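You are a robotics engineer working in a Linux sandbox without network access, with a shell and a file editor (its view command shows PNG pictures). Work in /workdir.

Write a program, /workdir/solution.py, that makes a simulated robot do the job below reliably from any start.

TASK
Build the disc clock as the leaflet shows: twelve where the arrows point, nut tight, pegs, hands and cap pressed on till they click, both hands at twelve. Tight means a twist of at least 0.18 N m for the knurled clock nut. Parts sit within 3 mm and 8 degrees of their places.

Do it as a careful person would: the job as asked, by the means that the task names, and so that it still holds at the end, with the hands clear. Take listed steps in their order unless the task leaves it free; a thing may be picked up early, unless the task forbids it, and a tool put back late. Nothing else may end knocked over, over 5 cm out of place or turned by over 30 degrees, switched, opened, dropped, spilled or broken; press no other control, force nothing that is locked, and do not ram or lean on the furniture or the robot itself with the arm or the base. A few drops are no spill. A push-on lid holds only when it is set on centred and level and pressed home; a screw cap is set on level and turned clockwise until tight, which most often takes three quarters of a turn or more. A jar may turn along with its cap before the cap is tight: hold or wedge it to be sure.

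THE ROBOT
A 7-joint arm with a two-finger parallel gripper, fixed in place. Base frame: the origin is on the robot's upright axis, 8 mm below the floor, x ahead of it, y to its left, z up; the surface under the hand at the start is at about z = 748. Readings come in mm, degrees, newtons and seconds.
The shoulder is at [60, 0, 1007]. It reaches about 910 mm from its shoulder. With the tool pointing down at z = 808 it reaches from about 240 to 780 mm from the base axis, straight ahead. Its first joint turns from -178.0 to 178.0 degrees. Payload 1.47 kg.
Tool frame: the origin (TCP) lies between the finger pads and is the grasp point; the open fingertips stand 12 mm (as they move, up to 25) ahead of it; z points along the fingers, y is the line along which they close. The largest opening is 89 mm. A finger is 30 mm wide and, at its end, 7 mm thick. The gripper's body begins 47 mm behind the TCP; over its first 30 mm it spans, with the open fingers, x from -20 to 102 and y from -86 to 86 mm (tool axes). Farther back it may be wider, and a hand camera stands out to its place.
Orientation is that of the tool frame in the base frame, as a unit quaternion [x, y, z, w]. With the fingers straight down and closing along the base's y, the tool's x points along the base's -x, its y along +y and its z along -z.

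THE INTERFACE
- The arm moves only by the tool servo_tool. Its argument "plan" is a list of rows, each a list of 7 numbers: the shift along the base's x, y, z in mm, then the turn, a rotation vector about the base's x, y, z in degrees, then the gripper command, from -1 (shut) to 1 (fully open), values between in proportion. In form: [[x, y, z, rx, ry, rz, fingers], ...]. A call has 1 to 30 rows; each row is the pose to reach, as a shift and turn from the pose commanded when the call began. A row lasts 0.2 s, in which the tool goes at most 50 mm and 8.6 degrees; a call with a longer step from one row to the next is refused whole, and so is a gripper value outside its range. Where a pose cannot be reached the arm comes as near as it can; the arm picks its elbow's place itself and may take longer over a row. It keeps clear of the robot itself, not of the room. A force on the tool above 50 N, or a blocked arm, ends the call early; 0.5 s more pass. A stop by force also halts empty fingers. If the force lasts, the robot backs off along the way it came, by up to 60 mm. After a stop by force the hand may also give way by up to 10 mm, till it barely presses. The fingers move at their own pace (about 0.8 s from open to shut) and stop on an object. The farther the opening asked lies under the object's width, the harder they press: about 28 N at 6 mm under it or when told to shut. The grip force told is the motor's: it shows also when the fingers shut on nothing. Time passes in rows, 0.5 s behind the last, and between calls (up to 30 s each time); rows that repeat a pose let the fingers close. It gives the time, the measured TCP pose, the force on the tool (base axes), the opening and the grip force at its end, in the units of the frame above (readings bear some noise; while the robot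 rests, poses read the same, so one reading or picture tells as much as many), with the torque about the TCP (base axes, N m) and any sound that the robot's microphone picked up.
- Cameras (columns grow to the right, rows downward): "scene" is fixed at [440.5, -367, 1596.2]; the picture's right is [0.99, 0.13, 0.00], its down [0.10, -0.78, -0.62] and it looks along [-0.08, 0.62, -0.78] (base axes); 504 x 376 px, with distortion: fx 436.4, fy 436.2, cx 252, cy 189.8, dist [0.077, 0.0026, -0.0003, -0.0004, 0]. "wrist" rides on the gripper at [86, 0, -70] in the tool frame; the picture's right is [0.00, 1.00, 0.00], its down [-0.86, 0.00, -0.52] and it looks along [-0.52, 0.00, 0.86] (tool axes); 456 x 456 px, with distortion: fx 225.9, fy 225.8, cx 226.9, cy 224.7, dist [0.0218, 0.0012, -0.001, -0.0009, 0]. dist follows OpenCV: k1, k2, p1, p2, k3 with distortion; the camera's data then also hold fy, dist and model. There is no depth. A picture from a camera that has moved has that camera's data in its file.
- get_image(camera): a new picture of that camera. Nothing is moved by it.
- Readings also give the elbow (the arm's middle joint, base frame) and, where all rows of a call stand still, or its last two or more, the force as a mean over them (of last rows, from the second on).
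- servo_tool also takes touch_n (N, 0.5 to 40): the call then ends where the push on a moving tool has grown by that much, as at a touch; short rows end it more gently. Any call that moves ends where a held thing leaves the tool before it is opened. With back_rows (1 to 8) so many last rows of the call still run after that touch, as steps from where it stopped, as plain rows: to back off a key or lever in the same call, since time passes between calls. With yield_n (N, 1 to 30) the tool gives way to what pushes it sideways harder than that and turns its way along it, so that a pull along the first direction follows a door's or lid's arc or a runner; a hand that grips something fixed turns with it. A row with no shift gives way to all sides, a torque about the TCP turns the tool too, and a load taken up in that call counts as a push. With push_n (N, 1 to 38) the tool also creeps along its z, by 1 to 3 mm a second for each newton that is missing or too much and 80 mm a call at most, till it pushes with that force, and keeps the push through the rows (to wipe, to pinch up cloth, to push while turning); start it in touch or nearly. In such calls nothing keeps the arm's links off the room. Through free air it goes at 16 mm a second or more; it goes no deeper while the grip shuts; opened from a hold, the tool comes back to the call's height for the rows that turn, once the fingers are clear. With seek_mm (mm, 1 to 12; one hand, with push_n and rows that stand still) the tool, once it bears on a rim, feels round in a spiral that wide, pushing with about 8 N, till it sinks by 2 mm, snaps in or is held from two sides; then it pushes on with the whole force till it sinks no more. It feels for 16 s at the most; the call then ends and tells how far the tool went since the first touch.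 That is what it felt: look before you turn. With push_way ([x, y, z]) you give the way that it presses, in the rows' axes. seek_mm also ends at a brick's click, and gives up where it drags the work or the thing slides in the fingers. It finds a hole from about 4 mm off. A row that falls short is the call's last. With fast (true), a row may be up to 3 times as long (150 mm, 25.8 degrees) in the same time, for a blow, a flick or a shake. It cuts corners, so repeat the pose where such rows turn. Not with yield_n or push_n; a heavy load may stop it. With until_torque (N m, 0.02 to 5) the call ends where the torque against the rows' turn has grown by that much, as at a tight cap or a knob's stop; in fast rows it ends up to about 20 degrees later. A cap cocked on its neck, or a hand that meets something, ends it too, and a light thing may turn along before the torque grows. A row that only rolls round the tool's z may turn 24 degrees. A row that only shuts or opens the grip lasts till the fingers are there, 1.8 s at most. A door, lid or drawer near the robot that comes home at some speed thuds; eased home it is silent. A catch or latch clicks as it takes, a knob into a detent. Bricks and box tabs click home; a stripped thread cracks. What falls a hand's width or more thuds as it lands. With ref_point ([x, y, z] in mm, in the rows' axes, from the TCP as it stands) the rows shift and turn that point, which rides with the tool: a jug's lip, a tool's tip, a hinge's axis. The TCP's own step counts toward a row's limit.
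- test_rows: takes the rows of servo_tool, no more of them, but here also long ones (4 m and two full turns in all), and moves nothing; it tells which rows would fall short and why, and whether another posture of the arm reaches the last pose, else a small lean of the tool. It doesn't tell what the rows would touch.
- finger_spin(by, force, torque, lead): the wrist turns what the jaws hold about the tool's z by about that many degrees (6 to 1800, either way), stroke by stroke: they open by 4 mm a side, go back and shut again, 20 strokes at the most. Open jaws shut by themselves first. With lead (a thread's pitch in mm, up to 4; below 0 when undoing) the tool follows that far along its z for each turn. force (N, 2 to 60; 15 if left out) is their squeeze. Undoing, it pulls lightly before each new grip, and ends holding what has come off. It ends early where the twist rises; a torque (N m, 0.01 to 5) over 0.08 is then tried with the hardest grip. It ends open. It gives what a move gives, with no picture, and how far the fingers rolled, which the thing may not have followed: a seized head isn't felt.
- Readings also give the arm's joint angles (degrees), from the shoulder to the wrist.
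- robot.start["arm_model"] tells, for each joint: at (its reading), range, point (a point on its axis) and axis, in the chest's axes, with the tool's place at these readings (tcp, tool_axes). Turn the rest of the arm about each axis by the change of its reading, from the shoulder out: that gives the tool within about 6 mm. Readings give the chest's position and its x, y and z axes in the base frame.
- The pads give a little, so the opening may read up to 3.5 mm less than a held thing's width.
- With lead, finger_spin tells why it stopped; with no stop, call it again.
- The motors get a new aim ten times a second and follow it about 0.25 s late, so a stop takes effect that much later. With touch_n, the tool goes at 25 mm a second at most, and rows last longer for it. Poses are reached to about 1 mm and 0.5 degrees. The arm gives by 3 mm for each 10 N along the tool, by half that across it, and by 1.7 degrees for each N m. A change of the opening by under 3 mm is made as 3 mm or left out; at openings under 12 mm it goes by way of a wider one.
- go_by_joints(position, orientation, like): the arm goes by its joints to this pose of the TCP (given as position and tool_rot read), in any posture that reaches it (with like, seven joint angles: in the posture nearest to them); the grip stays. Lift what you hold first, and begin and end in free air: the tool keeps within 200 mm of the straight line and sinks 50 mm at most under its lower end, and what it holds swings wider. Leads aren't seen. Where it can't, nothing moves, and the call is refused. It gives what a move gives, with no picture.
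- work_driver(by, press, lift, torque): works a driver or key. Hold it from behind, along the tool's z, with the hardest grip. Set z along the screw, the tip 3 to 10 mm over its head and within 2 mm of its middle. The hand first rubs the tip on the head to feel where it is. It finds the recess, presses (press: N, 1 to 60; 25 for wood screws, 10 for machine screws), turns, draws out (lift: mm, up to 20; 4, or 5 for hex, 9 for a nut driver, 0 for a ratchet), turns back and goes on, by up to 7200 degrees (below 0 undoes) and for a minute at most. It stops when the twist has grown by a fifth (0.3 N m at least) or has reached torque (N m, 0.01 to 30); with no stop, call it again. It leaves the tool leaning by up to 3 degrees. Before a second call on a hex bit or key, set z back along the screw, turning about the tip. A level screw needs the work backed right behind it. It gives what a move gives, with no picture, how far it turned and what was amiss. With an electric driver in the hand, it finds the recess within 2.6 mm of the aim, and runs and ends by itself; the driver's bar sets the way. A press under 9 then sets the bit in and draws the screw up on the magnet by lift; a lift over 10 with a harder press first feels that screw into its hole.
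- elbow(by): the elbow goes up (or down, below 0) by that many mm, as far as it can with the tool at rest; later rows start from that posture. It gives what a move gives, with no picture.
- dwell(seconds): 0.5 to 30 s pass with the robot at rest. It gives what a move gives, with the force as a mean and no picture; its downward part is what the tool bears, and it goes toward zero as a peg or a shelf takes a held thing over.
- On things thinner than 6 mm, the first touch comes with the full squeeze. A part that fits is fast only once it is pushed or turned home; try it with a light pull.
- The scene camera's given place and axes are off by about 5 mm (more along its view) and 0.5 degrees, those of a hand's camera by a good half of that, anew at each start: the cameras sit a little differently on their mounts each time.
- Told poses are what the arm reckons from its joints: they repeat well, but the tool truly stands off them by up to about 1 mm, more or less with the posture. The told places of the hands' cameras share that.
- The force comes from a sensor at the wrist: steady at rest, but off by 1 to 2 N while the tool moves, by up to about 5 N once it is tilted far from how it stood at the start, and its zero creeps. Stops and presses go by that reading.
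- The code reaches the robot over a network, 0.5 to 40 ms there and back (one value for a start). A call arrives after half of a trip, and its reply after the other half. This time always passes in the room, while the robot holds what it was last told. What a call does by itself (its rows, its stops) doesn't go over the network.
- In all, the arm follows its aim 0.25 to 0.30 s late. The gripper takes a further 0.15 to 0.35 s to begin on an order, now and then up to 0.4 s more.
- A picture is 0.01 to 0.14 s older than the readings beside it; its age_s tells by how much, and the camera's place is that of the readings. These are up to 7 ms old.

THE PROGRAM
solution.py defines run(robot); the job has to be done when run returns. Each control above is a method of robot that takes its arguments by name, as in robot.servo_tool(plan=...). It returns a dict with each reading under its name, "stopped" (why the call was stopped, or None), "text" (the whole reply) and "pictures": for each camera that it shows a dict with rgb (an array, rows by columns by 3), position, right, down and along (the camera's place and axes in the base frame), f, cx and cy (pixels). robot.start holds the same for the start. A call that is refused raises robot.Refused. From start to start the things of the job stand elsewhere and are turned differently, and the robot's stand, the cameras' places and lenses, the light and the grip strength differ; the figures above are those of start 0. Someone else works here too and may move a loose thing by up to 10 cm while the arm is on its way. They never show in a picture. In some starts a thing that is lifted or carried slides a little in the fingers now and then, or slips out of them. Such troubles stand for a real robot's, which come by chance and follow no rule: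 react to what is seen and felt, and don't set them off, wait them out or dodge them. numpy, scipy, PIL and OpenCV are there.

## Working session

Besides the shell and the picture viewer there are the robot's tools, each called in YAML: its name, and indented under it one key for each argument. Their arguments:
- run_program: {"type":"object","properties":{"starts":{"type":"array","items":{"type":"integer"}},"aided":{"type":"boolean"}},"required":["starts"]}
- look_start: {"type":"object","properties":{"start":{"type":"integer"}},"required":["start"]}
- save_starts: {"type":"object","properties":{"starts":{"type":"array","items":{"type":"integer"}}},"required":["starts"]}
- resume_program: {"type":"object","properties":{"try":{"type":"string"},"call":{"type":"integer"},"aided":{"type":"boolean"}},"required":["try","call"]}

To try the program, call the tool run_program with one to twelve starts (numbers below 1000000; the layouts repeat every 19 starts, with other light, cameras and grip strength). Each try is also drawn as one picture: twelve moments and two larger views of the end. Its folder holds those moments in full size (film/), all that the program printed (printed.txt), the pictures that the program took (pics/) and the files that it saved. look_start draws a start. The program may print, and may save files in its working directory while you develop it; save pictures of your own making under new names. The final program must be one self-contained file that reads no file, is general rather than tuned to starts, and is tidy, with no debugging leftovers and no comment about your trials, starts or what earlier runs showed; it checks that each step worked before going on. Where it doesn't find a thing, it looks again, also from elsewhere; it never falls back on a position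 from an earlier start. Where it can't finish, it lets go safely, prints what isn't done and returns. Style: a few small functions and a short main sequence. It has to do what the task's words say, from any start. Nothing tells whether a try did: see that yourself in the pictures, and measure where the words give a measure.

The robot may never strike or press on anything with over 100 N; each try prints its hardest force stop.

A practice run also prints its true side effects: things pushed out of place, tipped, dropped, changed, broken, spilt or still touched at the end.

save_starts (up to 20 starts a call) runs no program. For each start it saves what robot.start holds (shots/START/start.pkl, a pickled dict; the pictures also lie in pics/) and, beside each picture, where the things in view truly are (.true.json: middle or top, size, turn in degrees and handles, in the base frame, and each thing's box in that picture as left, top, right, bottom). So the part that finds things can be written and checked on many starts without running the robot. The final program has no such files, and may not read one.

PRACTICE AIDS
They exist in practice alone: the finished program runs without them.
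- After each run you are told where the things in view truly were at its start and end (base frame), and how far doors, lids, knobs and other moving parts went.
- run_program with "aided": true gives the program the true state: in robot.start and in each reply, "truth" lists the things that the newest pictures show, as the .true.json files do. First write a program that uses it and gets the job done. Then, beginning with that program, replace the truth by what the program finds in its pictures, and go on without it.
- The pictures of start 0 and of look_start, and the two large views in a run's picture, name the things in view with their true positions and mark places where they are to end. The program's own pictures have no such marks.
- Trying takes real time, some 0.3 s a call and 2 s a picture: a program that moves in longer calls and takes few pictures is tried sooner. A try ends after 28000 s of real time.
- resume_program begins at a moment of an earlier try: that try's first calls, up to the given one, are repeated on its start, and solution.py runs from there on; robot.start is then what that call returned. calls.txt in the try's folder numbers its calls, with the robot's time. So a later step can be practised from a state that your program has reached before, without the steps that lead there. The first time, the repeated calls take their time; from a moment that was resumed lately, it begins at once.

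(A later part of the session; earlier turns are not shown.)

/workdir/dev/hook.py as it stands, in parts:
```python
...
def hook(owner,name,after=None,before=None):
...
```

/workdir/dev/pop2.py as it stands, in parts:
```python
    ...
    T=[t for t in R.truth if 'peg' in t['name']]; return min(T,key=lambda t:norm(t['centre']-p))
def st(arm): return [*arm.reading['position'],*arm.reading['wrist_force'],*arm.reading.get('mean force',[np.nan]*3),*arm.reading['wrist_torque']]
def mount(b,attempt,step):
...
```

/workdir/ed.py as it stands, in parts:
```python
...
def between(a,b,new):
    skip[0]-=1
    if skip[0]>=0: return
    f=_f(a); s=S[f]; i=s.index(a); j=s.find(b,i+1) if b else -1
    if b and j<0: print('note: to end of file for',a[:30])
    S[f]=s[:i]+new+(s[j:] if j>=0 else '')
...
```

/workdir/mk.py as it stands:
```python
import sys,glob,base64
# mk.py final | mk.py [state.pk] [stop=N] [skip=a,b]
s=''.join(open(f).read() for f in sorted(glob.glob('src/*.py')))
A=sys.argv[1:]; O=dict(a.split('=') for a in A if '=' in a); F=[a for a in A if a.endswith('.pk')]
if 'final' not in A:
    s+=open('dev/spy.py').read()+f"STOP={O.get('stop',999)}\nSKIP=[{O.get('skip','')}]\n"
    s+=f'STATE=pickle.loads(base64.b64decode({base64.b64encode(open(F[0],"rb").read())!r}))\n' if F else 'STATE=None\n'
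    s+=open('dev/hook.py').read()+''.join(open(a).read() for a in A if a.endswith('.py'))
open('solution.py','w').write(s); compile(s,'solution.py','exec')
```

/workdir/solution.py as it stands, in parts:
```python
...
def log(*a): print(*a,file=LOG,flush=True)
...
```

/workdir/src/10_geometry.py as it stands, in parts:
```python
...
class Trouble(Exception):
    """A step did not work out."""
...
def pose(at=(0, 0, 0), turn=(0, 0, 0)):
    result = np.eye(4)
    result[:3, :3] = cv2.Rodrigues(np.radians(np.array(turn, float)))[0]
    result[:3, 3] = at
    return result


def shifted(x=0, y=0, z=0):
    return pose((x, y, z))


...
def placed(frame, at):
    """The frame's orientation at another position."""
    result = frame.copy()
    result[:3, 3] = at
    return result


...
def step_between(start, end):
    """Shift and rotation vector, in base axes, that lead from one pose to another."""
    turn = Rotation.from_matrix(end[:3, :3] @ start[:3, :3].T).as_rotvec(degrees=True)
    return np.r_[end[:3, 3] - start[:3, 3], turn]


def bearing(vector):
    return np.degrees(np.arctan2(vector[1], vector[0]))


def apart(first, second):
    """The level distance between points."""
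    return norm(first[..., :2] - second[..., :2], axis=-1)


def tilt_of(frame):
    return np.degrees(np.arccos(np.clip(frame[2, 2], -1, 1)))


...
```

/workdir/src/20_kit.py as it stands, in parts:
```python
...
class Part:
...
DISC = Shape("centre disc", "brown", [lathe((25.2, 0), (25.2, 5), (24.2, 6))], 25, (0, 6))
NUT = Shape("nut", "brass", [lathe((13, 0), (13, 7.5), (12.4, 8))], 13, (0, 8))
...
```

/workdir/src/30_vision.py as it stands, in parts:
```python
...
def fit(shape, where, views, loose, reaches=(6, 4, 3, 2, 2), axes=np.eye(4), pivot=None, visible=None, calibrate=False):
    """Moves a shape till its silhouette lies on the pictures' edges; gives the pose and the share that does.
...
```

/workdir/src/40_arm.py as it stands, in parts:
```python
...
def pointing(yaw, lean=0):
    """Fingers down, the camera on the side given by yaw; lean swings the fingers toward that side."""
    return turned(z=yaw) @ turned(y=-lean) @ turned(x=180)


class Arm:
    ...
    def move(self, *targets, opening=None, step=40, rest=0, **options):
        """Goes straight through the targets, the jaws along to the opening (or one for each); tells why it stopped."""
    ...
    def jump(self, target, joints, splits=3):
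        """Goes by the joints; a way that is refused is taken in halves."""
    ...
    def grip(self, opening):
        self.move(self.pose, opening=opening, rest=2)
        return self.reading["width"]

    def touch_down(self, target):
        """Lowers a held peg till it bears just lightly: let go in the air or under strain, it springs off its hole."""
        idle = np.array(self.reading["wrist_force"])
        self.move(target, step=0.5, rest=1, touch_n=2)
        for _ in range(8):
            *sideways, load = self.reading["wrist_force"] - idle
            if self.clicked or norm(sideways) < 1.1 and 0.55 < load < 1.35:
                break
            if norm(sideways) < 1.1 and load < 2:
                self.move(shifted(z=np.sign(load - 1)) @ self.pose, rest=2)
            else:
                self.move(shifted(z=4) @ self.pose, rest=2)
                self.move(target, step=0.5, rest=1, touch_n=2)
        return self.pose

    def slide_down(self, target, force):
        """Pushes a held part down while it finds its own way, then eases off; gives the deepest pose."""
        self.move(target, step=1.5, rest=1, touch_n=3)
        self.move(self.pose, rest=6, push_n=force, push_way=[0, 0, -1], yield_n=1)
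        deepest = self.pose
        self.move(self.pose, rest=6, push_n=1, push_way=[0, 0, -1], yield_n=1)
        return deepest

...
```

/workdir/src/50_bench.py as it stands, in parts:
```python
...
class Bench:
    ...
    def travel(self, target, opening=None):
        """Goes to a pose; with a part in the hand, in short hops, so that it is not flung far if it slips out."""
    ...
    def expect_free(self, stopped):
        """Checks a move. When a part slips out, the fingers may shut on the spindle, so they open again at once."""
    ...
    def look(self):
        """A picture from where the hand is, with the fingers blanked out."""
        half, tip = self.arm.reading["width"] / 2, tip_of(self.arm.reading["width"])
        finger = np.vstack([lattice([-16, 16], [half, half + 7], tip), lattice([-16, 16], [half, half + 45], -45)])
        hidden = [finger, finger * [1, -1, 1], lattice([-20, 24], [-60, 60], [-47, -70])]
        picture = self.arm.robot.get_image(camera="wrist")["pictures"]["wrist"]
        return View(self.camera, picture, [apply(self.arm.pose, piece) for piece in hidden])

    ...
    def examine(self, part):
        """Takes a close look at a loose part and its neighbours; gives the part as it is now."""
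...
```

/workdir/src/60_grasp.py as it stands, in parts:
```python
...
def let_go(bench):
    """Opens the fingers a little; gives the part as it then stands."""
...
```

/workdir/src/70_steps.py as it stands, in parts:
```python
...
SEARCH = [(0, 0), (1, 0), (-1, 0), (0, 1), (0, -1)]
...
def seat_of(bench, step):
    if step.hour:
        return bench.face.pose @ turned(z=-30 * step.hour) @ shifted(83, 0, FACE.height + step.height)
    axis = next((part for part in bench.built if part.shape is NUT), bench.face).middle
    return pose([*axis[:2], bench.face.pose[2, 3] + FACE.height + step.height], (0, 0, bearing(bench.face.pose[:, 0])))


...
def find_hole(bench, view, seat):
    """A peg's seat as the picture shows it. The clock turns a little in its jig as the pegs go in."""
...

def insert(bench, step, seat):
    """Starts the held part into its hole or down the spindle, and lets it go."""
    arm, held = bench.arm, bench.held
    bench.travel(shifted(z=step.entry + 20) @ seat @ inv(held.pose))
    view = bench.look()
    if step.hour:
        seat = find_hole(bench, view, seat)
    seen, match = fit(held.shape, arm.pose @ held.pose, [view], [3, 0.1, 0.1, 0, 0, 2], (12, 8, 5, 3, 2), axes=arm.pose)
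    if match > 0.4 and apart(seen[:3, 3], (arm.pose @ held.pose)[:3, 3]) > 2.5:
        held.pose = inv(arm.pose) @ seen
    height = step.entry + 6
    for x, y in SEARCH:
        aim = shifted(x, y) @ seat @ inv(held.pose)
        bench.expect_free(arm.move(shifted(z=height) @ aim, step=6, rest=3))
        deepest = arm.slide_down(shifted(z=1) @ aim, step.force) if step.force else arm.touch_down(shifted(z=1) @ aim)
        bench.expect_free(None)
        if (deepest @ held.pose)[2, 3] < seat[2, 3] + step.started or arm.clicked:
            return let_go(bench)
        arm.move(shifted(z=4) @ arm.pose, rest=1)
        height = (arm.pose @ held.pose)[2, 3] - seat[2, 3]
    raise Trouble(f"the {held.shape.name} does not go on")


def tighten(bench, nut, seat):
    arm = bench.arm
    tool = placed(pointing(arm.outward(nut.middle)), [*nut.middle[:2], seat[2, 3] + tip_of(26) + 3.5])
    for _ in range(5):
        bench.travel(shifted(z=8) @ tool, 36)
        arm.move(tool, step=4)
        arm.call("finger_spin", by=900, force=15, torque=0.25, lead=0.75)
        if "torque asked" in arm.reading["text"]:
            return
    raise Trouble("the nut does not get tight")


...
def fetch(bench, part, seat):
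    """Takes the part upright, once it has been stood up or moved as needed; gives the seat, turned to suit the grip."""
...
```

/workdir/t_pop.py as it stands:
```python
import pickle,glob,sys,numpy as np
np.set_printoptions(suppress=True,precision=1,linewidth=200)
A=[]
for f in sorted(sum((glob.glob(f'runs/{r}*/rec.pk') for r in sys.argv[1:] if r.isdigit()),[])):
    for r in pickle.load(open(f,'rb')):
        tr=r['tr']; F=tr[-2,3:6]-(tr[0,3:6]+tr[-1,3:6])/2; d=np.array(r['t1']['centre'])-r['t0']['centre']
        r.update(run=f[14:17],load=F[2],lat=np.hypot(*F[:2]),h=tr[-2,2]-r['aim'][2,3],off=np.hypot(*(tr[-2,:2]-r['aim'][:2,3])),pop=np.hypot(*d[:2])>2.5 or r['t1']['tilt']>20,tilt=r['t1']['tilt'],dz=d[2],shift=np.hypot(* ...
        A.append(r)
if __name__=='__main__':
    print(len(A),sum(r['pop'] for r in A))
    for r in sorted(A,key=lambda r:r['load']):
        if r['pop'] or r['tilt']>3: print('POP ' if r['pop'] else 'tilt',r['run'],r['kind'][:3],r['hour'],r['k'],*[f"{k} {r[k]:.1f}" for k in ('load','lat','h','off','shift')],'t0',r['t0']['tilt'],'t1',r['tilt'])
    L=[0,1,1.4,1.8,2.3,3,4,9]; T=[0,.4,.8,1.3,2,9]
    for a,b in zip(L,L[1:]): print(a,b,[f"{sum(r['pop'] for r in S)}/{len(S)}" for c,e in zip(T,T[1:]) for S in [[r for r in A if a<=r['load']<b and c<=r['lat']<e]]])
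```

```bash
cd /workdir
cat > dev/m1.py <<'EOF'
def build(bench):
    arm=bench.arm; arm.opening=0
    np.set_printoptions(precision=1)
    arm.move(shifted(z=20)@arm.pose,rest=2); home=placed(pointing(bearing(arm.pose[:,0])),arm.pose[:3,3]); G=np.random.default_rng(1); E=[]
    for k in range(14):
        t=shifted(*G.uniform(-2,2,2),-6)@home
        arm.jump(t,arm.joints); e=[(arm.pose-t)[:3,3]]; a=step_between(t,arm.pose)[3:]
        for dz in (-4,-1,-1,-1):
            arm.move(shifted(z=dz)@arm.pose,rest=2); t=shifted(z=dz)@t; e.append((arm.pose-t)[:3,3])
        arm.move(shifted(z=13)@arm.pose); E.append(e)
        if k<5: print(*e,a)
    print(np.mean(E,0),np.std(E,0))
EOF
python mk.py runs/046_start114/state_0177.pk dev/m1.py
```

```text
(no output)
```

resume_program:
  try: "046_start114"
  call: 216

```text
start 114: the program ran to its end; ended at 572 s after 85 calls; force stops 0; side effects: clock peg3 is still touched; picture: runs/052_start114/film.png
truly, at the start (base frame, mm): clock face middle [201.0, 506.0, 779.0], turned -47.0 degrees; brown centre disc middle [584.0, 269.0, 763.0], turned -47.0 degrees; small brown peg middle [289.0, 213.0, 753.0], turned -179.0 degrees; small brown peg middle [408.0, 55.0, 753.0], turned -122.0 degrees; small brown peg middle [469.0, 38.0, 761.0], turned -47.0 degrees; small brown peg middle [662.0, -16.0, 753.0], turned -26.0 degrees; small brown peg middle [378.0, 131.0, 753.0], turned 135.0 degrees; small brown peg middle [471.0, 109.0, 761.0], turned -47.0 degrees; small brown peg middle [506.0, 72.0, 761.0], turned -47.0 degrees; small brown peg middle [659.0, 44.0, 753.0], turned 107.0 degrees; large red peg middle [474.0, 179.0, 761.0], turned -47.0 degrees; large red peg middle [549.0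, 160.0, 756.0], turned -48.0 degrees; large red peg middle [542.0, 107.0, 761.0], turned -47.0 degrees; large red peg middle [603.0, 45.0, 755.0], turned -176.0 degrees; knurled clock nut middle [538.0, 226.0, 764.0], turned -47.0 degrees; short blue hour hand middle [619.0, 177.0, 764.0], turned -47.0 degrees
truly, at the end (base frame, mm): clock face middle [375.0, 320.0, 784.0], turned -47.0 degrees; brown centre disc middle [376.0, 320.0, 795.0], turned -30.0 degrees; small brown peg middle [289.0, 213.0, 753.0], turned -179.0 degrees; small brown peg middle [408.0, 55.0, 753.0], turned -122.0 degrees; small brown peg middle [469.0, 38.0, 761.0], turned -47.0 degrees; small brown peg middle [662.0, -16.0, 753.0], turned -26.0 degrees; small brown peg middle [378.0, 131.0, 753.0], turned 135.0 degrees; small brown peg middle [471.0, 109.0, 761.0], turned -47.0 degrees; small brown peg middle [506.0, 72.0, 761.0], turned -47.0 degrees; small brown peg middle [659.0, 44.0, 753.0], turned 107.0 degrees; large red peg middle [474.0, 179.0, 761.0], turned -47.0 degrees; large red peg middle [434.0, 377.0, 822.0], turned 148.0 degrees; large red peg middle [542.0, 107.0, 761.0], turned -47.0 degrees; large red peg middle [603.0, 45.0, 755.0], turned -176.0 degrees; knurled clock nut middle [376.0, 321.0, 802.0], turned -44.0 degrees; short blue hour hand middle [619.0, 177.0, 764.0], turned -47.0 degrees
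[-0.4  0.1  0.6] [-0.4  0.1  0.4] [-0.5  0.2  0.4] [-0.4  0.1  0.2] [-0.1 -0.2  0.2] [0.1 0.  0. ]
[0.2 0.6 0.2] [ 0.  -0.1  0.3] [-0.2  0.  -0.2] [-0.2  0.  -0.1] [-0.1 -0.1  0. ] [0.1 0.  0. ]
[ 0.2  0.  -0.3] [ 0.2 -0.2  0. ] [ 0.1 -0.3 -0.1] [-0.1 -0.2  0. ] [ 0.1 -0.5  0. ] [0.1 0.  0. ]
[0.3 0.5 0.3] [ 0.1  0.5 -0.2] [-0.1  0.5 -0.2] [-0.3  0.5  0. ] [-0.2  0.3 -0.4] [0.1 0.  0. ]
[-0.1  0.1  0.4] [-0.3 -0.  -0.5] [-0.2 -0.  -0.2] [-0.2  0.3 -0.5] [-0.5 -0.1 -0.4] [0.1 0.  0. ]
[[ 0.1  0.   0.1]
 [-0.1 -0.1  0.1]
 [-0.2 -0.1 -0. ]
 [-0.2 -0.1 -0. ]
 [-0.1 -0.1 -0.1]] [[0.3 0.4 0.3]
 [0.2 0.2 0.3]
 [0.2 0.3 0.2]
 [0.2 0.3 0.3]
 [0.2 0.2 0.2]]
```

```bash
cd /workdir && cat ed.py | head -30; cat > /tmp/e1.py <<'EOF'
from ed import *
between('    def touch_down(self, target):','    def slide_down(self','''    def bear(self, idle, least, most=np.inf):
        """Steps down or up till the tool bears with a load in that range; gives the sideways force."""
        for _ in range(12):
            force = np.subtract(self.reading["wrist_force"], idle)
            if self.clicked or least < force[2] < most or self.move(shifted(z=1 if force[2] > least else -1) @ self.pose, rest=2):
                break
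        return force[:2]

''')
between('def insert(bench, step, seat):','def tighten(','''def line_up(bench, step, seat):
    """Brings the held part over its seat and looks at both; gives the tool pose that would seat it."""
    arm, held = bench.arm, bench.held
    bench.travel(shifted(z=step.entry + 20) @ seat @ inv(held.pose))
    view = bench.look()
    seen, match = fit(held.shape, arm.pose @ held.pose, [view], [3, 0.1, 0.1, 0, 0, 2], (12, 8, 5, 3, 2), axes=arm.pose)
    if match > 0.4 and apart(seen[:3, 3], (arm.pose @ held.pose)[:3, 3]) > 2.5:
        held.pose = inv(arm.pose) @ seen
    return (find_hole(bench, view, seat) if step.hour else seat) @ inv(held.pose)


def start_peg(bench, step, aim):
    """Tells whether the peg finds its hole, which draws it to the middle and, unlike the rim, is springy.
    It is left bearing lightly: let go in the air or under strain, it would spring away."""
    arm = bench.arm
    for _ in range(3):
        bench.expect_free(arm.jump(shifted(z=step.entry + 4) @ aim, arm.joints) or arm.move(shifted(z=-3) @ arm.pose, rest=3))
        idle = arm.reading["wrist_force"]
        pull = arm.bear(idle, 1)
        if norm(pull) < 1.3:
            break
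        aim = shifted(*pull / 2.5) @ aim
    bench.expect_free(None)
    arm.bear(idle, 3.5)
    deepest = arm.pose[2, 3]
    arm.bear(idle, 0.6, 1.6)
    return arm.pose[2, 3] > deepest + 0.9


def start_on_spindle(bench, step, aim):
    bench.expect_free(bench.arm.jump(shifted(z=min(step.entry + 6, (bench.arm.pose - aim)[2, 3])) @ aim, bench.arm.joints))
    return bench.arm.slide_down(shifted(z=1) @ aim, step.force)[2, 3] < aim[2, 3] + step.started


def insert(bench, step, seat):
    """Starts the held part into its hole or down the spindle, and lets it go."""
    arm, aim = bench.arm, line_up(bench, step, seat)
    for x, y in SEARCH:
        started = (start_peg if step.hour else start_on_spindle)(bench, step, shifted(x, y) @ aim)
        bench.expect_free(None)
        if started or arm.clicked:
            return let_go(bench)
        arm.move(shifted(z=4) @ arm.pose, rest=1)
    raise Trouble(f"the {step.shape.name} does not go on")


''')
EOF
PYTHONPATH=. python /tmp/e1.py
cat > dev/pop3.py <<'EOF'
# release experiment
RNG=np.random.default_rng(); _mount=mount; REC=[]; T1=[0]; TR=[]
def peg_at(p):
    T=[t for t in R.truth if 'peg' in t['name']]; return min(T,key=lambda t:norm(t['centre']-p),default=dict(centre=np.zeros(3),tilt=99))
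hook(Arm,'bear',lambda r,arm,idle,*a:TR.append((a[0],arm.pose[:3,3],np.subtract(arm.reading['wrist_force'],idle),R.n)))
def mount(b,attempt,step):
    if not step.hour: return _mount(b,attempt,step) if step.shape in (DISC,NUT) else None
    T1[0]=T1[0] or time.time()
    if time.time()-T1[0]>2000: return
    arm=b.arm; seat=seat_of(b,step)
    P=[p for p in b.loose if p.shape is step.shape and tilt_of(p.pose)<5]
    if not P or attempt>1: b.built.append(Part(step.shape,shifted(z=-30)@seat)); return
    part=b.examine(min(P,key=lambda p:apart(p.middle,seat[:3,3]))); seat=fetch(b,part,seat); held=b.held
    aim=line_up(b,step,seat); seat=aim@held.pose; dz=0
    for k in range(9):
        off=RNG.uniform(-1.8,1.8,2)*(RNG.random()<.25); w=arm.reading['width']; TR.clear(); res=[]
        for x,y in [off,(0,0),(1,0),(-1,0)]:
            res.append(start_peg(b,step,shifted(x,y,dz)@aim))
            if res[-1]: break
            arm.move(shifted(z=4) @ arm.pose, rest=1)
        t0=peg_at(seat[:3,3]); f0=np.array(arm.reading['wrist_force']); arm.grip(round(w)+8); t1=peg_at(seat[:3,3]); d=np.array(t1['centre'])-t0['centre']
        REC.append(dict(kind=step.shape.name,hour=step.hour,k=k,off=off,res=res,tr=list(TR),aim=shifted(z=dz)@aim,seat=seat,t0=t0,t1=t1,n=R.n,df=f0-arm.reading['wrist_force'])); pickle.dump(REC,open('rec.pk','wb'))
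        if norm(d[:2])>2.5 or t1['tilt']>4 or arm.clicked or k==8: break
        arm.jump(shifted(z=7.2)@aim,arm.joints)
        if arm.grip(0)<10: break
        arm.move(shifted(z=4)@arm.pose,rest=2); dz=-(peg_at(seat[:3,3])['centre'][2]-9-(arm.pose@held.pose)[2,3]); dz*=abs(dz)>.8
    b.held=None; arm.clicked=False; b.built.append(Part(step.shape,shifted(z=8)@seat))
def check_clock(b): pass
EOF
python mk.py dev/pop3.py
```

```text
# transactional edits: nothing is written unless the whole script succeeds
import glob,atexit,sys
S={f:open(f).read() for f in sorted(glob.glob('src/*.py'))}; ok=[True]; skip=[int(sys.argv[1]) if len(sys.argv)>1 else 0]
def _h(t,v,tb): ok[0]=False; print('EDIT FAILED line',tb.tb_lineno,t.__name__,str(v)[:200])
sys.excepthook=_h
def _f(a,n=1):
    hits=[f for f in S if a in S[f]]; assert len(hits)==1 and S[hits[0]].count(a)==n,(a,hits); return hits[0]
def rep(a,b,n=1):
    skip[0]-=1
    if skip[0]<0: f=_f(a,n); S[f]=S[f].replace(a,b)
def between(a,b,new):
    skip[0]-=1
    if skip[0]>=0: return
    f=_f(a); s=S[f]; i=s.index(a); j=s.find(b,i+1) if b else -1
    if b and j<0: print('note: to end of file for',a[:30])
    S[f]=s[:i]+new+(s[j:] if j>=0 else '')
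@atexit.register
def _w():
    if ok[0]:
        for f in S: open(f,'w').write(S[f])
```

run_program:
  starts: [100,108,110,115]
  aided: true

```text
start 100: the program crashed; ended at 0 s after 0 calls; force stops 0; side effects: none; picture: runs/053_start100/film.png
truly, at the start (base frame, mm): clock face middle [239.0, 538.0, 773.0], turned -40.0 degrees; brown centre disc middle [649.0, 349.0, 758.0], turned -38.0 degrees; small brown peg middle [307.0, 260.0, 748.0], turned -168.0 degrees; small brown peg middle [525.0, 139.0, 756.0], turned -40.0 degrees; small brown peg middle [531.0, 87.0, 748.0], turned 160.0 degrees; small brown peg middle [602.0, 75.0, 756.0], turned -40.0 degrees; small brown peg middle [386.0, 245.0, 748.0], turned 37.0 degrees; small brown peg middle [556.0, 177.0, 756.0], turned -40.0 degrees; small brown peg middle [595.0, 145.0, 756.0], turned -40.0 degrees; small brown peg middle [633.0, 113.0, 756.0], turned -40.0 degrees; large red peg middle [576.0, 270.0, 750.0], turned 161.0 degrees; large red peg middle [588.0, 216.0, 756.0], turned -40.0 degrees; large red peg middle [627.0, 184.0, 756.0], turned -40.0 degrees; large red peg middle [665.0, 152.0, 756.0], turned -40.0 degrees; knurled clock nut middle [609.0, 303.0, 759.0], turned -43.0 degrees; short blue hour hand middle [697.0, 264.0, 758.0], turned -43.0 degrees
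truly, at the end (base frame, mm): clock face middle [239.0, 538.0, 773.0], turned -40.0 degrees; brown centre disc middle [649.0, 349.0, 758.0], turned -38.0 degrees; small brown peg middle [307.0, 260.0, 748.0], turned -168.0 degrees; small brown peg middle [525.0, 139.0, 756.0], turned -40.0 degrees; small brown peg middle [531.0, 87.0, 748.0], turned 160.0 degrees; small brown peg middle [602.0, 75.0, 756.0], turned -40.0 degrees; small brown peg middle [386.0, 245.0, 748.0], turned 37.0 degrees; small brown peg middle [556.0, 177.0, 756.0], turned -40.0 degrees; small brown peg middle [595.0, 145.0, 756.0], turned -40.0 degrees; small brown peg middle [633.0, 113.0, 756.0], turned -40.0 degrees; large red peg middle [576.0, 270.0, 750.0], turned 161.0 degrees; large red peg middle [588.0, 216.0, 756.0], turned -40.0 degrees; large red peg middle [627.0, 184.0, 756.0], turned -40.0 degrees; large red peg middle [665.0, 152.0, 756.0], turned -40.0 degrees; knurled clock nut middle [609.0, 303.0, 759.0], turned -43.0 degrees; short blue hour hand middle [697.0, 264.0, 758.0], turned -43.0 degrees
Traceback (most recent call last):
  File "solution.py", line 1499, in <module>
    hook(Arm,'slide_down',_push); hook(Arm,'touch_down',_push)
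                                  ~~~~^^^^^^^^^^^^^^^^^^^^^^^^
  File "solution.py", line 1462, in hook
    d=globals() if owner is None else None; f=d[name] if d else getattr(owner,name)
                                                                ~~~~~~~^^^^^^^^^^^^
AttributeError: type object 'Arm' has no attribute 'touch_down'

start 108: the program crashed; ended at 0 s after 0 calls; force stops 0; side effects: none; picture: runs/053_start108/film.png
truly, at the start (base frame, mm): clock face middle [342.0, 505.0, 778.0], turned -52.0 degrees; brown centre disc middle [704.0, 237.0, 762.0], turned -52.0 degrees; small brown peg middle [481.0, 75.0, 752.0], turned 105.0 degrees; small brown peg middle [529.0, 6.0, 752.0], turned -165.0 degrees; small brown peg middle [570.0, 16.0, 760.0], turned -52.0 degrees; small brown peg middle [661.0, -130.0, 752.0], turned 174.0 degrees; small brown peg middle [547.0, 126.0, 760.0], turned -52.0 degrees; small brown peg middle [578.0, 86.0, 760.0], turned -52.0 degrees; small brown peg middle [610.0, 47.0, 760.0], turned -52.0 degrees; small brown peg middle [741.0, 17.0, 752.0], turned -149.0 degrees; large red peg middle [491.0, 166.0, 754.0], turned 122.0 degrees; large red peg middle [618.0, 118.0, 760.0], turned -52.0 degrees; large red peg middle [649.0, 78.0, 760.0], turned -52.0 degrees; large red peg middle [702.0, 81.0, 754.0], turned 142.0 degrees; knurled clock nut middle [655.0, 198.0, 763.0], turned -52.0 degrees; short blue hour hand middle [755.0, 145.0, 755.0], turned -49.0 degrees
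truly, at the end (base frame, mm): clock face middle [342.0, 505.0, 778.0], turned -52.0 degrees; brown centre disc middle [704.0, 237.0, 762.0], turned -52.0 degrees; small brown peg middle [481.0, 75.0, 752.0], turned 105.0 degrees; small brown peg middle [529.0, 6.0, 752.0], turned -165.0 degrees; small brown peg middle [570.0, 16.0, 760.0], turned -52.0 degrees; small brown peg middle [661.0, -130.0, 752.0], turned 174.0 degrees; small brown peg middle [547.0, 126.0, 760.0], turned -52.0 degrees; small brown peg middle [578.0, 86.0, 760.0], turned -52.0 degrees; small brown peg middle [610.0, 47.0, 760.0], turned -52.0 degrees; small brown peg middle [741.0, 17.0, 752.0], turned -149.0 degrees; large red peg middle [491.0, 166.0, 754.0], turned 122.0 degrees; large red peg middle [618.0, 118.0, 760.0], turned -52.0 degrees; large red peg middle [649.0, 78.0, 760.0], turned -52.0 degrees; large red peg middle [702.0, 81.0, 754.0], turned 142.0 degrees; knurled clock nut middle [655.0, 198.0, 763.0], turned -52.0 degrees; short blue hour hand middle [755.0, 145.0, 755.0], turned -49.0 degrees
Traceback (most recent call last):
  File "solution.py", line 1499, in <module>
    hook(Arm,'slide_down',_push); hook(Arm,'touch_down',_push)
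                                  ~~~~^^^^^^^^^^^^^^^^^^^^^^^^
  File "solution.py", line 1462, in hook
    d=globals() if owner is None else None; f=d[name] if d else getattr(owner,name)
                                                                ~~~~~~~^^^^^^^^^^^^
AttributeError: type object 'Arm' has no attribute 'touch_down'

start 110: the program crashed; ended at 0 s after 0 calls; force stops 0; side effects: none; picture: runs/053_start110/film.png
truly, at the start (base frame, mm): clock face middle [456.0, 174.0, 780.0], turned -87.0 degrees; brown centre disc middle [585.0, -259.0, 764.0], turned -90.0 degrees; small brown peg middle [331.0, -226.0, 754.0], turned 91.0 degrees; small brown peg middle [354.0, -306.0, 762.0], turned -87.0 degrees; small brown peg middle [319.0, -388.0, 754.0], turned 132.0 degrees; small brown peg middle [519.0, -460.0, 754.0], turned 27.0 degrees; small brown peg middle [401.0, -254.0, 762.0], turned -87.0 degrees; small brown peg middle [403.0, -304.0, 762.0], turned -87.0 degrees; small brown peg middle [406.0, -354.0, 762.0], turned -87.0 degrees; small brown peg middle [408.0, -404.0, 762.0], turned -87.0 degrees; large red peg middle [451.0, -252.0, 762.0], turned -87.0 degrees; large red peg middle [490.0, -280.0, 757.0], turned 158.0 degrees; large red peg middle [456.0, -352.0, 762.0], turned -87.0 degrees; large red peg middle [343.0, -491.0, 757.0], turned -77.0 degrees; knurled clock nut middle [530.0, -258.0, 765.0], turned -87.0 degrees; short blue hour hand middle [578.0, -356.0, 760.0], turned -96.0 degrees
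truly, at the end (base frame, mm): clock face middle [456.0, 174.0, 780.0], turned -87.0 degrees; brown centre disc middle [585.0, -259.0, 764.0], turned -90.0 degrees; small brown peg middle [331.0, -226.0, 754.0], turned 91.0 degrees; small brown peg middle [354.0, -306.0, 762.0], turned -87.0 degrees; small brown peg middle [319.0, -388.0, 754.0], turned 132.0 degrees; small brown peg middle [519.0, -460.0, 754.0], turned 27.0 degrees; small brown peg middle [401.0, -254.0, 762.0], turned -87.0 degrees; small brown peg middle [403.0, -304.0, 762.0], turned -87.0 degrees; small brown peg middle [406.0, -354.0, 762.0], turned -87.0 degrees; small brown peg middle [408.0, -404.0, 762.0], turned -87.0 degrees; large red peg middle [451.0, -252.0, 762.0], turned -87.0 degrees; large red peg middle [490.0, -280.0, 757.0], turned 158.0 degrees; large red peg middle [456.0, -352.0, 762.0], turned -87.0 degrees; large red peg middle [343.0, -491.0, 757.0], turned -77.0 degrees; knurled clock nut middle [530.0, -258.0, 765.0], turned -87.0 degrees; short blue hour hand middle [578.0, -356.0, 760.0], turned -96.0 degrees
Traceback (most recent call last):
  File "solution.py", line 1499, in <module>
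    hook(Arm,'slide_down',_push); hook(Arm,'touch_down',_push)
                                  ~~~~^^^^^^^^^^^^^^^^^^^^^^^^
  File "solution.py", line 1462, in hook
    d=globals() if owner is None else None; f=d[name] if d else getattr(owner,name)
                                                                ~~~~~~~^^^^^^^^^^^^
AttributeError: type object 'Arm' has no attribute 'touch_down'

start 115: the program crashed; ended at 0 s after 0 calls; force stops 0; side effects: none; picture: runs/053_start115/film.png
truly, at the start (base frame, mm): clock face middle [439.0, 311.0, 780.0], turned -83.0 degrees; brown centre disc middle [606.0, -108.0, 764.0], turned -91.0 degrees; small brown peg middle [328.0, -135.0, 754.0], turned -142.0 degrees; small brown peg middle [309.0, -191.0, 754.0], turned -82.0 degrees; small brown peg middle [375.0, -225.0, 762.0], turned -83.0 degrees; small brown peg middle [371.0, -378.0, 754.0], turned -21.0 degrees; small brown peg middle [413.0, -120.0, 762.0], turned -83.0 degrees; small brown peg middle [419.0, -170.0, 762.0], turned -83.0 degrees; small brown peg middle [425.0, -219.0, 762.0], turned -83.0 degrees; small brown peg middle [424.0, -345.0, 754.0], turned 20.0 degrees; large red peg middle [463.0, -114.0, 762.0], turned -83.0 degrees; large red peg middle [469.0, -164.0, 762.0], turned -83.0 degrees; large red peg middle [475.0, -214.0, 762.0], turned -83.0 degrees; large red peg middle [516.0, -349.0, 756.0], turned -115.0 degrees; knurled clock nut middle [545.0, -129.0, 763.0], turned -85.0 degrees; short blue hour hand middle [578.0, -203.0, 765.0], turned -83.0 degrees
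truly, at the end (base frame, mm): clock face middle [439.0, 311.0, 780.0], turned -83.0 degrees; brown centre disc middle [606.0, -108.0, 764.0], turned -91.0 degrees; small brown peg middle [328.0, -135.0, 754.0], turned -142.0 degrees; small brown peg middle [309.0, -191.0, 754.0], turned -82.0 degrees; small brown peg middle [375.0, -225.0, 762.0], turned -83.0 degrees; small brown peg middle [371.0, -378.0, 754.0], turned -21.0 degrees; small brown peg middle [413.0, -120.0, 762.0], turned -83.0 degrees; small brown peg middle [419.0, -170.0, 762.0], turned -83.0 degrees; small brown peg middle [425.0, -219.0, 762.0], turned -83.0 degrees; small brown peg middle [424.0, -345.0, 754.0], turned 20.0 degrees; large red peg middle [463.0, -114.0, 762.0], turned -83.0 degrees; large red peg middle [469.0, -164.0, 762.0], turned -83.0 degrees; large red peg middle [475.0, -214.0, 762.0], turned -83.0 degrees; large red peg middle [516.0, -349.0, 756.0], turned -115.0 degrees; knurled clock nut middle [545.0, -129.0, 763.0], turned -85.0 degrees; short blue hour hand middle [578.0, -203.0, 765.0], turned -83.0 degrees
Traceback (most recent call last):
  File "solution.py", line 1499, in <module>
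    hook(Arm,'slide_down',_push); hook(Arm,'touch_down',_push)
                                  ~~~~^^^^^^^^^^^^^^^^^^^^^^^^
  File "solution.py", line 1462, in hook
    d=globals() if owner is None else None; f=d[name] if d else getattr(owner,name)
                                                                ~~~~~~~^^^^^^^^^^^^
AttributeError: type object 'Arm' has no attribute 'touch_down'
```

```bash
cd /workdir && python - <<'EOF'
s=open('dev/hook.py').read()
s=s.replace("; hook(Arm,'touch_down',_push)","""
_T=[]
hook(Arm,'bear',lambda r,arm,idle,*a:_T.append((arm.pose[2,3],arm.reading['wrist_force'][2]-idle[2],norm(r))))
hook(None,'start_peg',lambda r,b,s,aim:log(' start',r,'CLICK'*b.arm.clicked,*[f'{z-aim[2,3]:.1f}:{f:.1f}/{l:.1f}' for z,f,l in _T],(b.arm.pose-aim)[:2,3]),lambda *a:_T.clear())""")
open('dev/hook.py','w').write(s)
open('mk.py','a').write("import os; os.makedirs('/tmp/chk',exist_ok=True); os.chdir('/tmp/chk'); exec(compile(s,'solution.py','exec'),{'__name__':'__main__'})\n")
EOF
python mk.py dev/pop3.py && echo ok
```

```text
ok
```

run_program:
  starts: [100,108,110,115]
  aided: true

```text
start 100: the program ran to its end; ended at 1268 s after 886 calls; force stops 0; side effects: none; picture: runs/054_start100/film.png
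truly, at the start (base frame, mm): clock face middle [239.0, 538.0, 773.0], turned -40.0 degrees; brown centre disc middle [649.0, 349.0, 758.0], turned -38.0 degrees; small brown peg middle [307.0, 260.0, 748.0], turned -168.0 degrees; small brown peg middle [525.0, 139.0, 756.0], turned -40.0 degrees; small brown peg middle [531.0, 87.0, 748.0], turned 160.0 degrees; small brown peg middle [602.0, 75.0, 756.0], turned -40.0 degrees; small brown peg middle [386.0, 245.0, 748.0], turned 37.0 degrees; small brown peg middle [556.0, 177.0, 756.0], turned -40.0 degrees; small brown peg middle [595.0, 145.0, 756.0], turned -40.0 degrees; small brown peg middle [633.0, 113.0, 756.0], turned -40.0 degrees; large red peg middle [576.0, 270.0, 750.0], turned 161.0 degrees; large red peg middle [588.0, 216.0, 756.0], turned -40.0 degrees; large red peg middle [627.0, 184.0, 756.0], turned -40.0 degrees; large red peg middle [665.0, 152.0, 756.0], turned -40.0 degrees; knurled clock nut middle [609.0, 303.0, 759.0], turned -43.0 degrees; short blue hour hand middle [697.0, 264.0, 758.0], turned -43.0 degrees
truly, at the end (base frame, mm): clock face middle [434.0, 375.0, 779.0], turned -40.0 degrees; brown centre disc middle [435.0, 376.0, 789.0], turned -8.0 degrees; small brown peg middle [307.0, 260.0, 748.0], turned -168.0 degrees; small brown peg middle [519.0, 363.0, 794.0], turned -22.0 degrees; small brown peg middle [531.0, 87.0, 748.0], turned 160.0 degrees; small brown peg middle [397.0, 448.0, 794.0], turned -43.0 degrees; small brown peg middle [386.0, 245.0, 748.0], turned 37.0 degrees; small brown peg middle [587.0, 351.0, 750.0], turned 82.0 degrees; small brown peg middle [490.0, 450.0, 748.0], turned -127.0 degrees; small brown peg middle [464.0, 297.0, 793.0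], turned -11.0 degrees; large red peg middle [487.0, 442.0, 793.0], turned -175.0 degrees; large red peg middle [500.0, 324.0, 796.0], turned -36.0 degrees; large red peg middle [384.0, 312.0, 794.0], turned -55.0 degrees; large red peg middle [441.0, 549.0, 751.0], turned 59.0 degrees; knurled clock nut middle [435.0, 376.0, 796.0], turned -39.0 degrees; short blue hour hand middle [697.0, 264.0, 758.0], turned -43.0 degrees

start 108: the program ran to its end; ended at 1359 s after 947 calls; force stops 0; side effects: none; picture: runs/054_start108/film.png
truly, at the start (base frame, mm): clock face middle [342.0, 505.0, 778.0], turned -52.0 degrees; brown centre disc middle [704.0, 237.0, 762.0], turned -52.0 degrees; small brown peg middle [481.0, 75.0, 752.0], turned 105.0 degrees; small brown peg middle [529.0, 6.0, 752.0], turned -165.0 degrees; small brown peg middle [570.0, 16.0, 760.0], turned -52.0 degrees; small brown peg middle [661.0, -130.0, 752.0], turned 174.0 degrees; small brown peg middle [547.0, 126.0, 760.0], turned -52.0 degrees; small brown peg middle [578.0, 86.0, 760.0], turned -52.0 degrees; small brown peg middle [610.0, 47.0, 760.0], turned -52.0 degrees; small brown peg middle [741.0, 17.0, 752.0], turned -149.0 degrees; large red peg middle [491.0, 166.0, 754.0], turned 122.0 degrees; large red peg middle [618.0, 118.0, 760.0], turned -52.0 degrees; large red peg middle [649.0, 78.0, 760.0], turned -52.0 degrees; large red peg middle [702.0, 81.0, 754.0], turned 142.0 degrees; knurled clock nut middle [655.0, 198.0, 763.0], turned -52.0 degrees; short blue hour hand middle [755.0, 145.0, 755.0], turned -49.0 degrees
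truly, at the end (base frame, mm): clock face middle [500.0, 304.0, 783.0], turned -52.0 degrees; brown centre disc middle [501.0, 304.0, 794.0], turned -27.0 degrees; small brown peg middle [481.0, 75.0, 752.0], turned 105.0 degrees; small brown peg middle [529.0, 6.0, 752.0], turned -165.0 degrees; small brown peg middle [515.0, 223.0, 797.0], turned -31.0 degrees; small brown peg middle [661.0, -130.0, 752.0], turned 174.0 degrees; small brown peg middle [570.0, 252.0, 752.0], turned -91.0 degrees; small brown peg middle [591.0, 278.0, 798.0], turned -84.0 degrees; small brown peg middle [542.0, 382.0, 798.0], turned 142.0 degrees; small brown peg middle [741.0, 17.0, 752.0], turned -149.0 degrees; large red peg middle [575.0, 349.0, 801.0], turned 74.0 degrees; large red peg middle [552.0, 239.0, 796.0], turned -46.0 degrees; large red peg middle [435.0, 253.0, 796.0], turned -37.0 degrees; large red peg middle [671.0, 125.0, 754.0], turned 149.0 degrees; knurled clock nut middle [501.0, 305.0, 801.0], turned -43.0 degrees; short blue hour hand middle [755.0, 145.0, 755.0], turned -49.0 degrees

start 110: the program ran to its end; ended at 1307 s after 918 calls; force stops 0; side effects: none; picture: runs/054_start110/film.png
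truly, at the start (base frame, mm): clock face middle [456.0, 174.0, 780.0], turned -87.0 degrees; brown centre disc middle [585.0, -259.0, 764.0], turned -90.0 degrees; small brown peg middle [331.0, -226.0, 754.0], turned 91.0 degrees; small brown peg middle [354.0, -306.0, 762.0], turned -87.0 degrees; small brown peg middle [319.0, -388.0, 754.0], turned 132.0 degrees; small brown peg middle [519.0, -460.0, 754.0], turned 27.0 degrees; small brown peg middle [401.0, -254.0, 762.0], turned -87.0 degrees; small brown peg middle [403.0, -304.0, 762.0], turned -87.0 degrees; small brown peg middle [406.0, -354.0, 762.0], turned -87.0 degrees; small brown peg middle [408.0, -404.0, 762.0], turned -87.0 degrees; large red peg middle [451.0, -252.0, 762.0], turned -87.0 degrees; large red peg middle [490.0, -280.0, 757.0], turned 158.0 degrees; large red peg middle [456.0, -352.0, 762.0], turned -87.0 degrees; large red peg middle [343.0, -491.0, 757.0], turned -77.0 degrees; knurled clock nut middle [530.0, -258.0, 765.0], turned -87.0 degrees; short blue hour hand middle [578.0, -356.0, 760.0], turned -96.0 degrees
truly, at the end (base frame, mm): clock face middle [468.0, -81.0, 785.0], turned -87.0 degrees; brown centre disc middle [468.0, -81.0, 796.0], turned -75.0 degrees; small brown peg middle [331.0, -226.0, 754.0], turned 91.0 degrees; small brown peg middle [516.0, -151.0, 800.0], turned 91.0 degrees; small brown peg middle [319.0, -388.0, 754.0], turned 132.0 degrees; small brown peg middle [519.0, -460.0, 754.0], turned 27.0 degrees; small brown peg middle [403.0, -304.0, 762.0], turned -87.0 degrees; small brown peg middle [440.0, -164.0, 800.0], turned 82.0 degrees; large red peg middle [555.0, -75.0, 802.0], turned -80.0 degrees; large red peg middle [384.0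, -122.0, 802.0], turned -123.0 degrees; large red peg middle [387.0, -80.0, 803.0], turned -5.0 degrees; large red peg middle [497.0, 290.0, 757.0], turned 114.0 degrees; knurled clock nut middle [468.0, -81.0, 803.0], turned -97.0 degrees; short blue hour hand middle [578.0, -356.0, 760.0], turned -96.0 degrees; long green minute hand middle [573.0, -393.0, 765.0], turned -87.0 degrees; brass spindle cap middle [543.0, -314.0, 758.0], turned -91.0 degrees

start 115: the program ran to its end; ended at 1494 s after 1082 calls; force stops 0; side effects: clock peg0 on the floor; picture: runs/054_start115/film.png
truly, at the start (base frame, mm): clock face middle [439.0, 311.0, 780.0], turned -83.0 degrees; brown centre disc middle [606.0, -108.0, 764.0], turned -91.0 degrees; small brown peg middle [328.0, -135.0, 754.0], turned -142.0 degrees; small brown peg middle [309.0, -191.0, 754.0], turned -82.0 degrees; small brown peg middle [375.0, -225.0, 762.0], turned -83.0 degrees; small brown peg middle [371.0, -378.0, 754.0], turned -21.0 degrees; small brown peg middle [413.0, -120.0, 762.0], turned -83.0 degrees; small brown peg middle [419.0, -170.0, 762.0], turned -83.0 degrees; small brown peg middle [425.0, -219.0, 762.0], turned -83.0 degrees; small brown peg middle [424.0, -345.0, 754.0], turned 20.0 degrees; large red peg middle [463.0, -114.0, 762.0], turned -83.0 degrees; large red peg middle [469.0, -164.0, 762.0], turned -83.0 degrees; large red peg middle [475.0, -214.0, 762.0], turned -83.0 degrees; large red peg middle [516.0, -349.0, 756.0], turned -115.0 degrees; knurled clock nut middle [545.0, -129.0, 763.0], turned -85.0 degrees; short blue hour hand middle [578.0, -203.0, 765.0], turned -83.0 degrees
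truly, at the end (base frame, mm): clock face middle [468.0, 58.0, 785.0], turned -85.0 degrees; brown centre disc middle [468.0, 57.0, 796.0], turned -64.0 degrees; small brown peg middle [328.0, -135.0, 754.0], turned -142.0 degrees; small brown peg middle [309.0, -191.0, 754.0], turned -82.0 degrees; small brown peg middle [424.0, -88.0, 754.0], turned 99.0 degrees; small brown peg middle [371.0, -378.0, 754.0], turned -21.0 degrees; small brown peg middle [545.0, 26.0, 801.0], turned -40.0 degrees; small brown peg middle [530.0, 12.0, 800.0], turned 53.0 degrees; small brown peg middle [545.0, 111.0, 800.0], turned -58.0 degrees; small brown peg middle [424.0, -345.0, 754.0], turned 20.0 degrees; large red peg middle [476.0, -25.0, 798.0], turned -70.0 degrees; large red peg middle [618.0, 126.0, 757.0], turned 11.0 degrees; large red peg middle [467.0, 329.0, 756.0], turned 110.0 degrees; knurled clock nut middle [469.0, 58.0, 803.0], turned 16.0 degrees; short blue hour hand middle [578.0, -203.0, 765.0], turned -83.0 degrees; long green minute hand middle [594.0, -247.0, 765.0], turned -83.0 degrees
```

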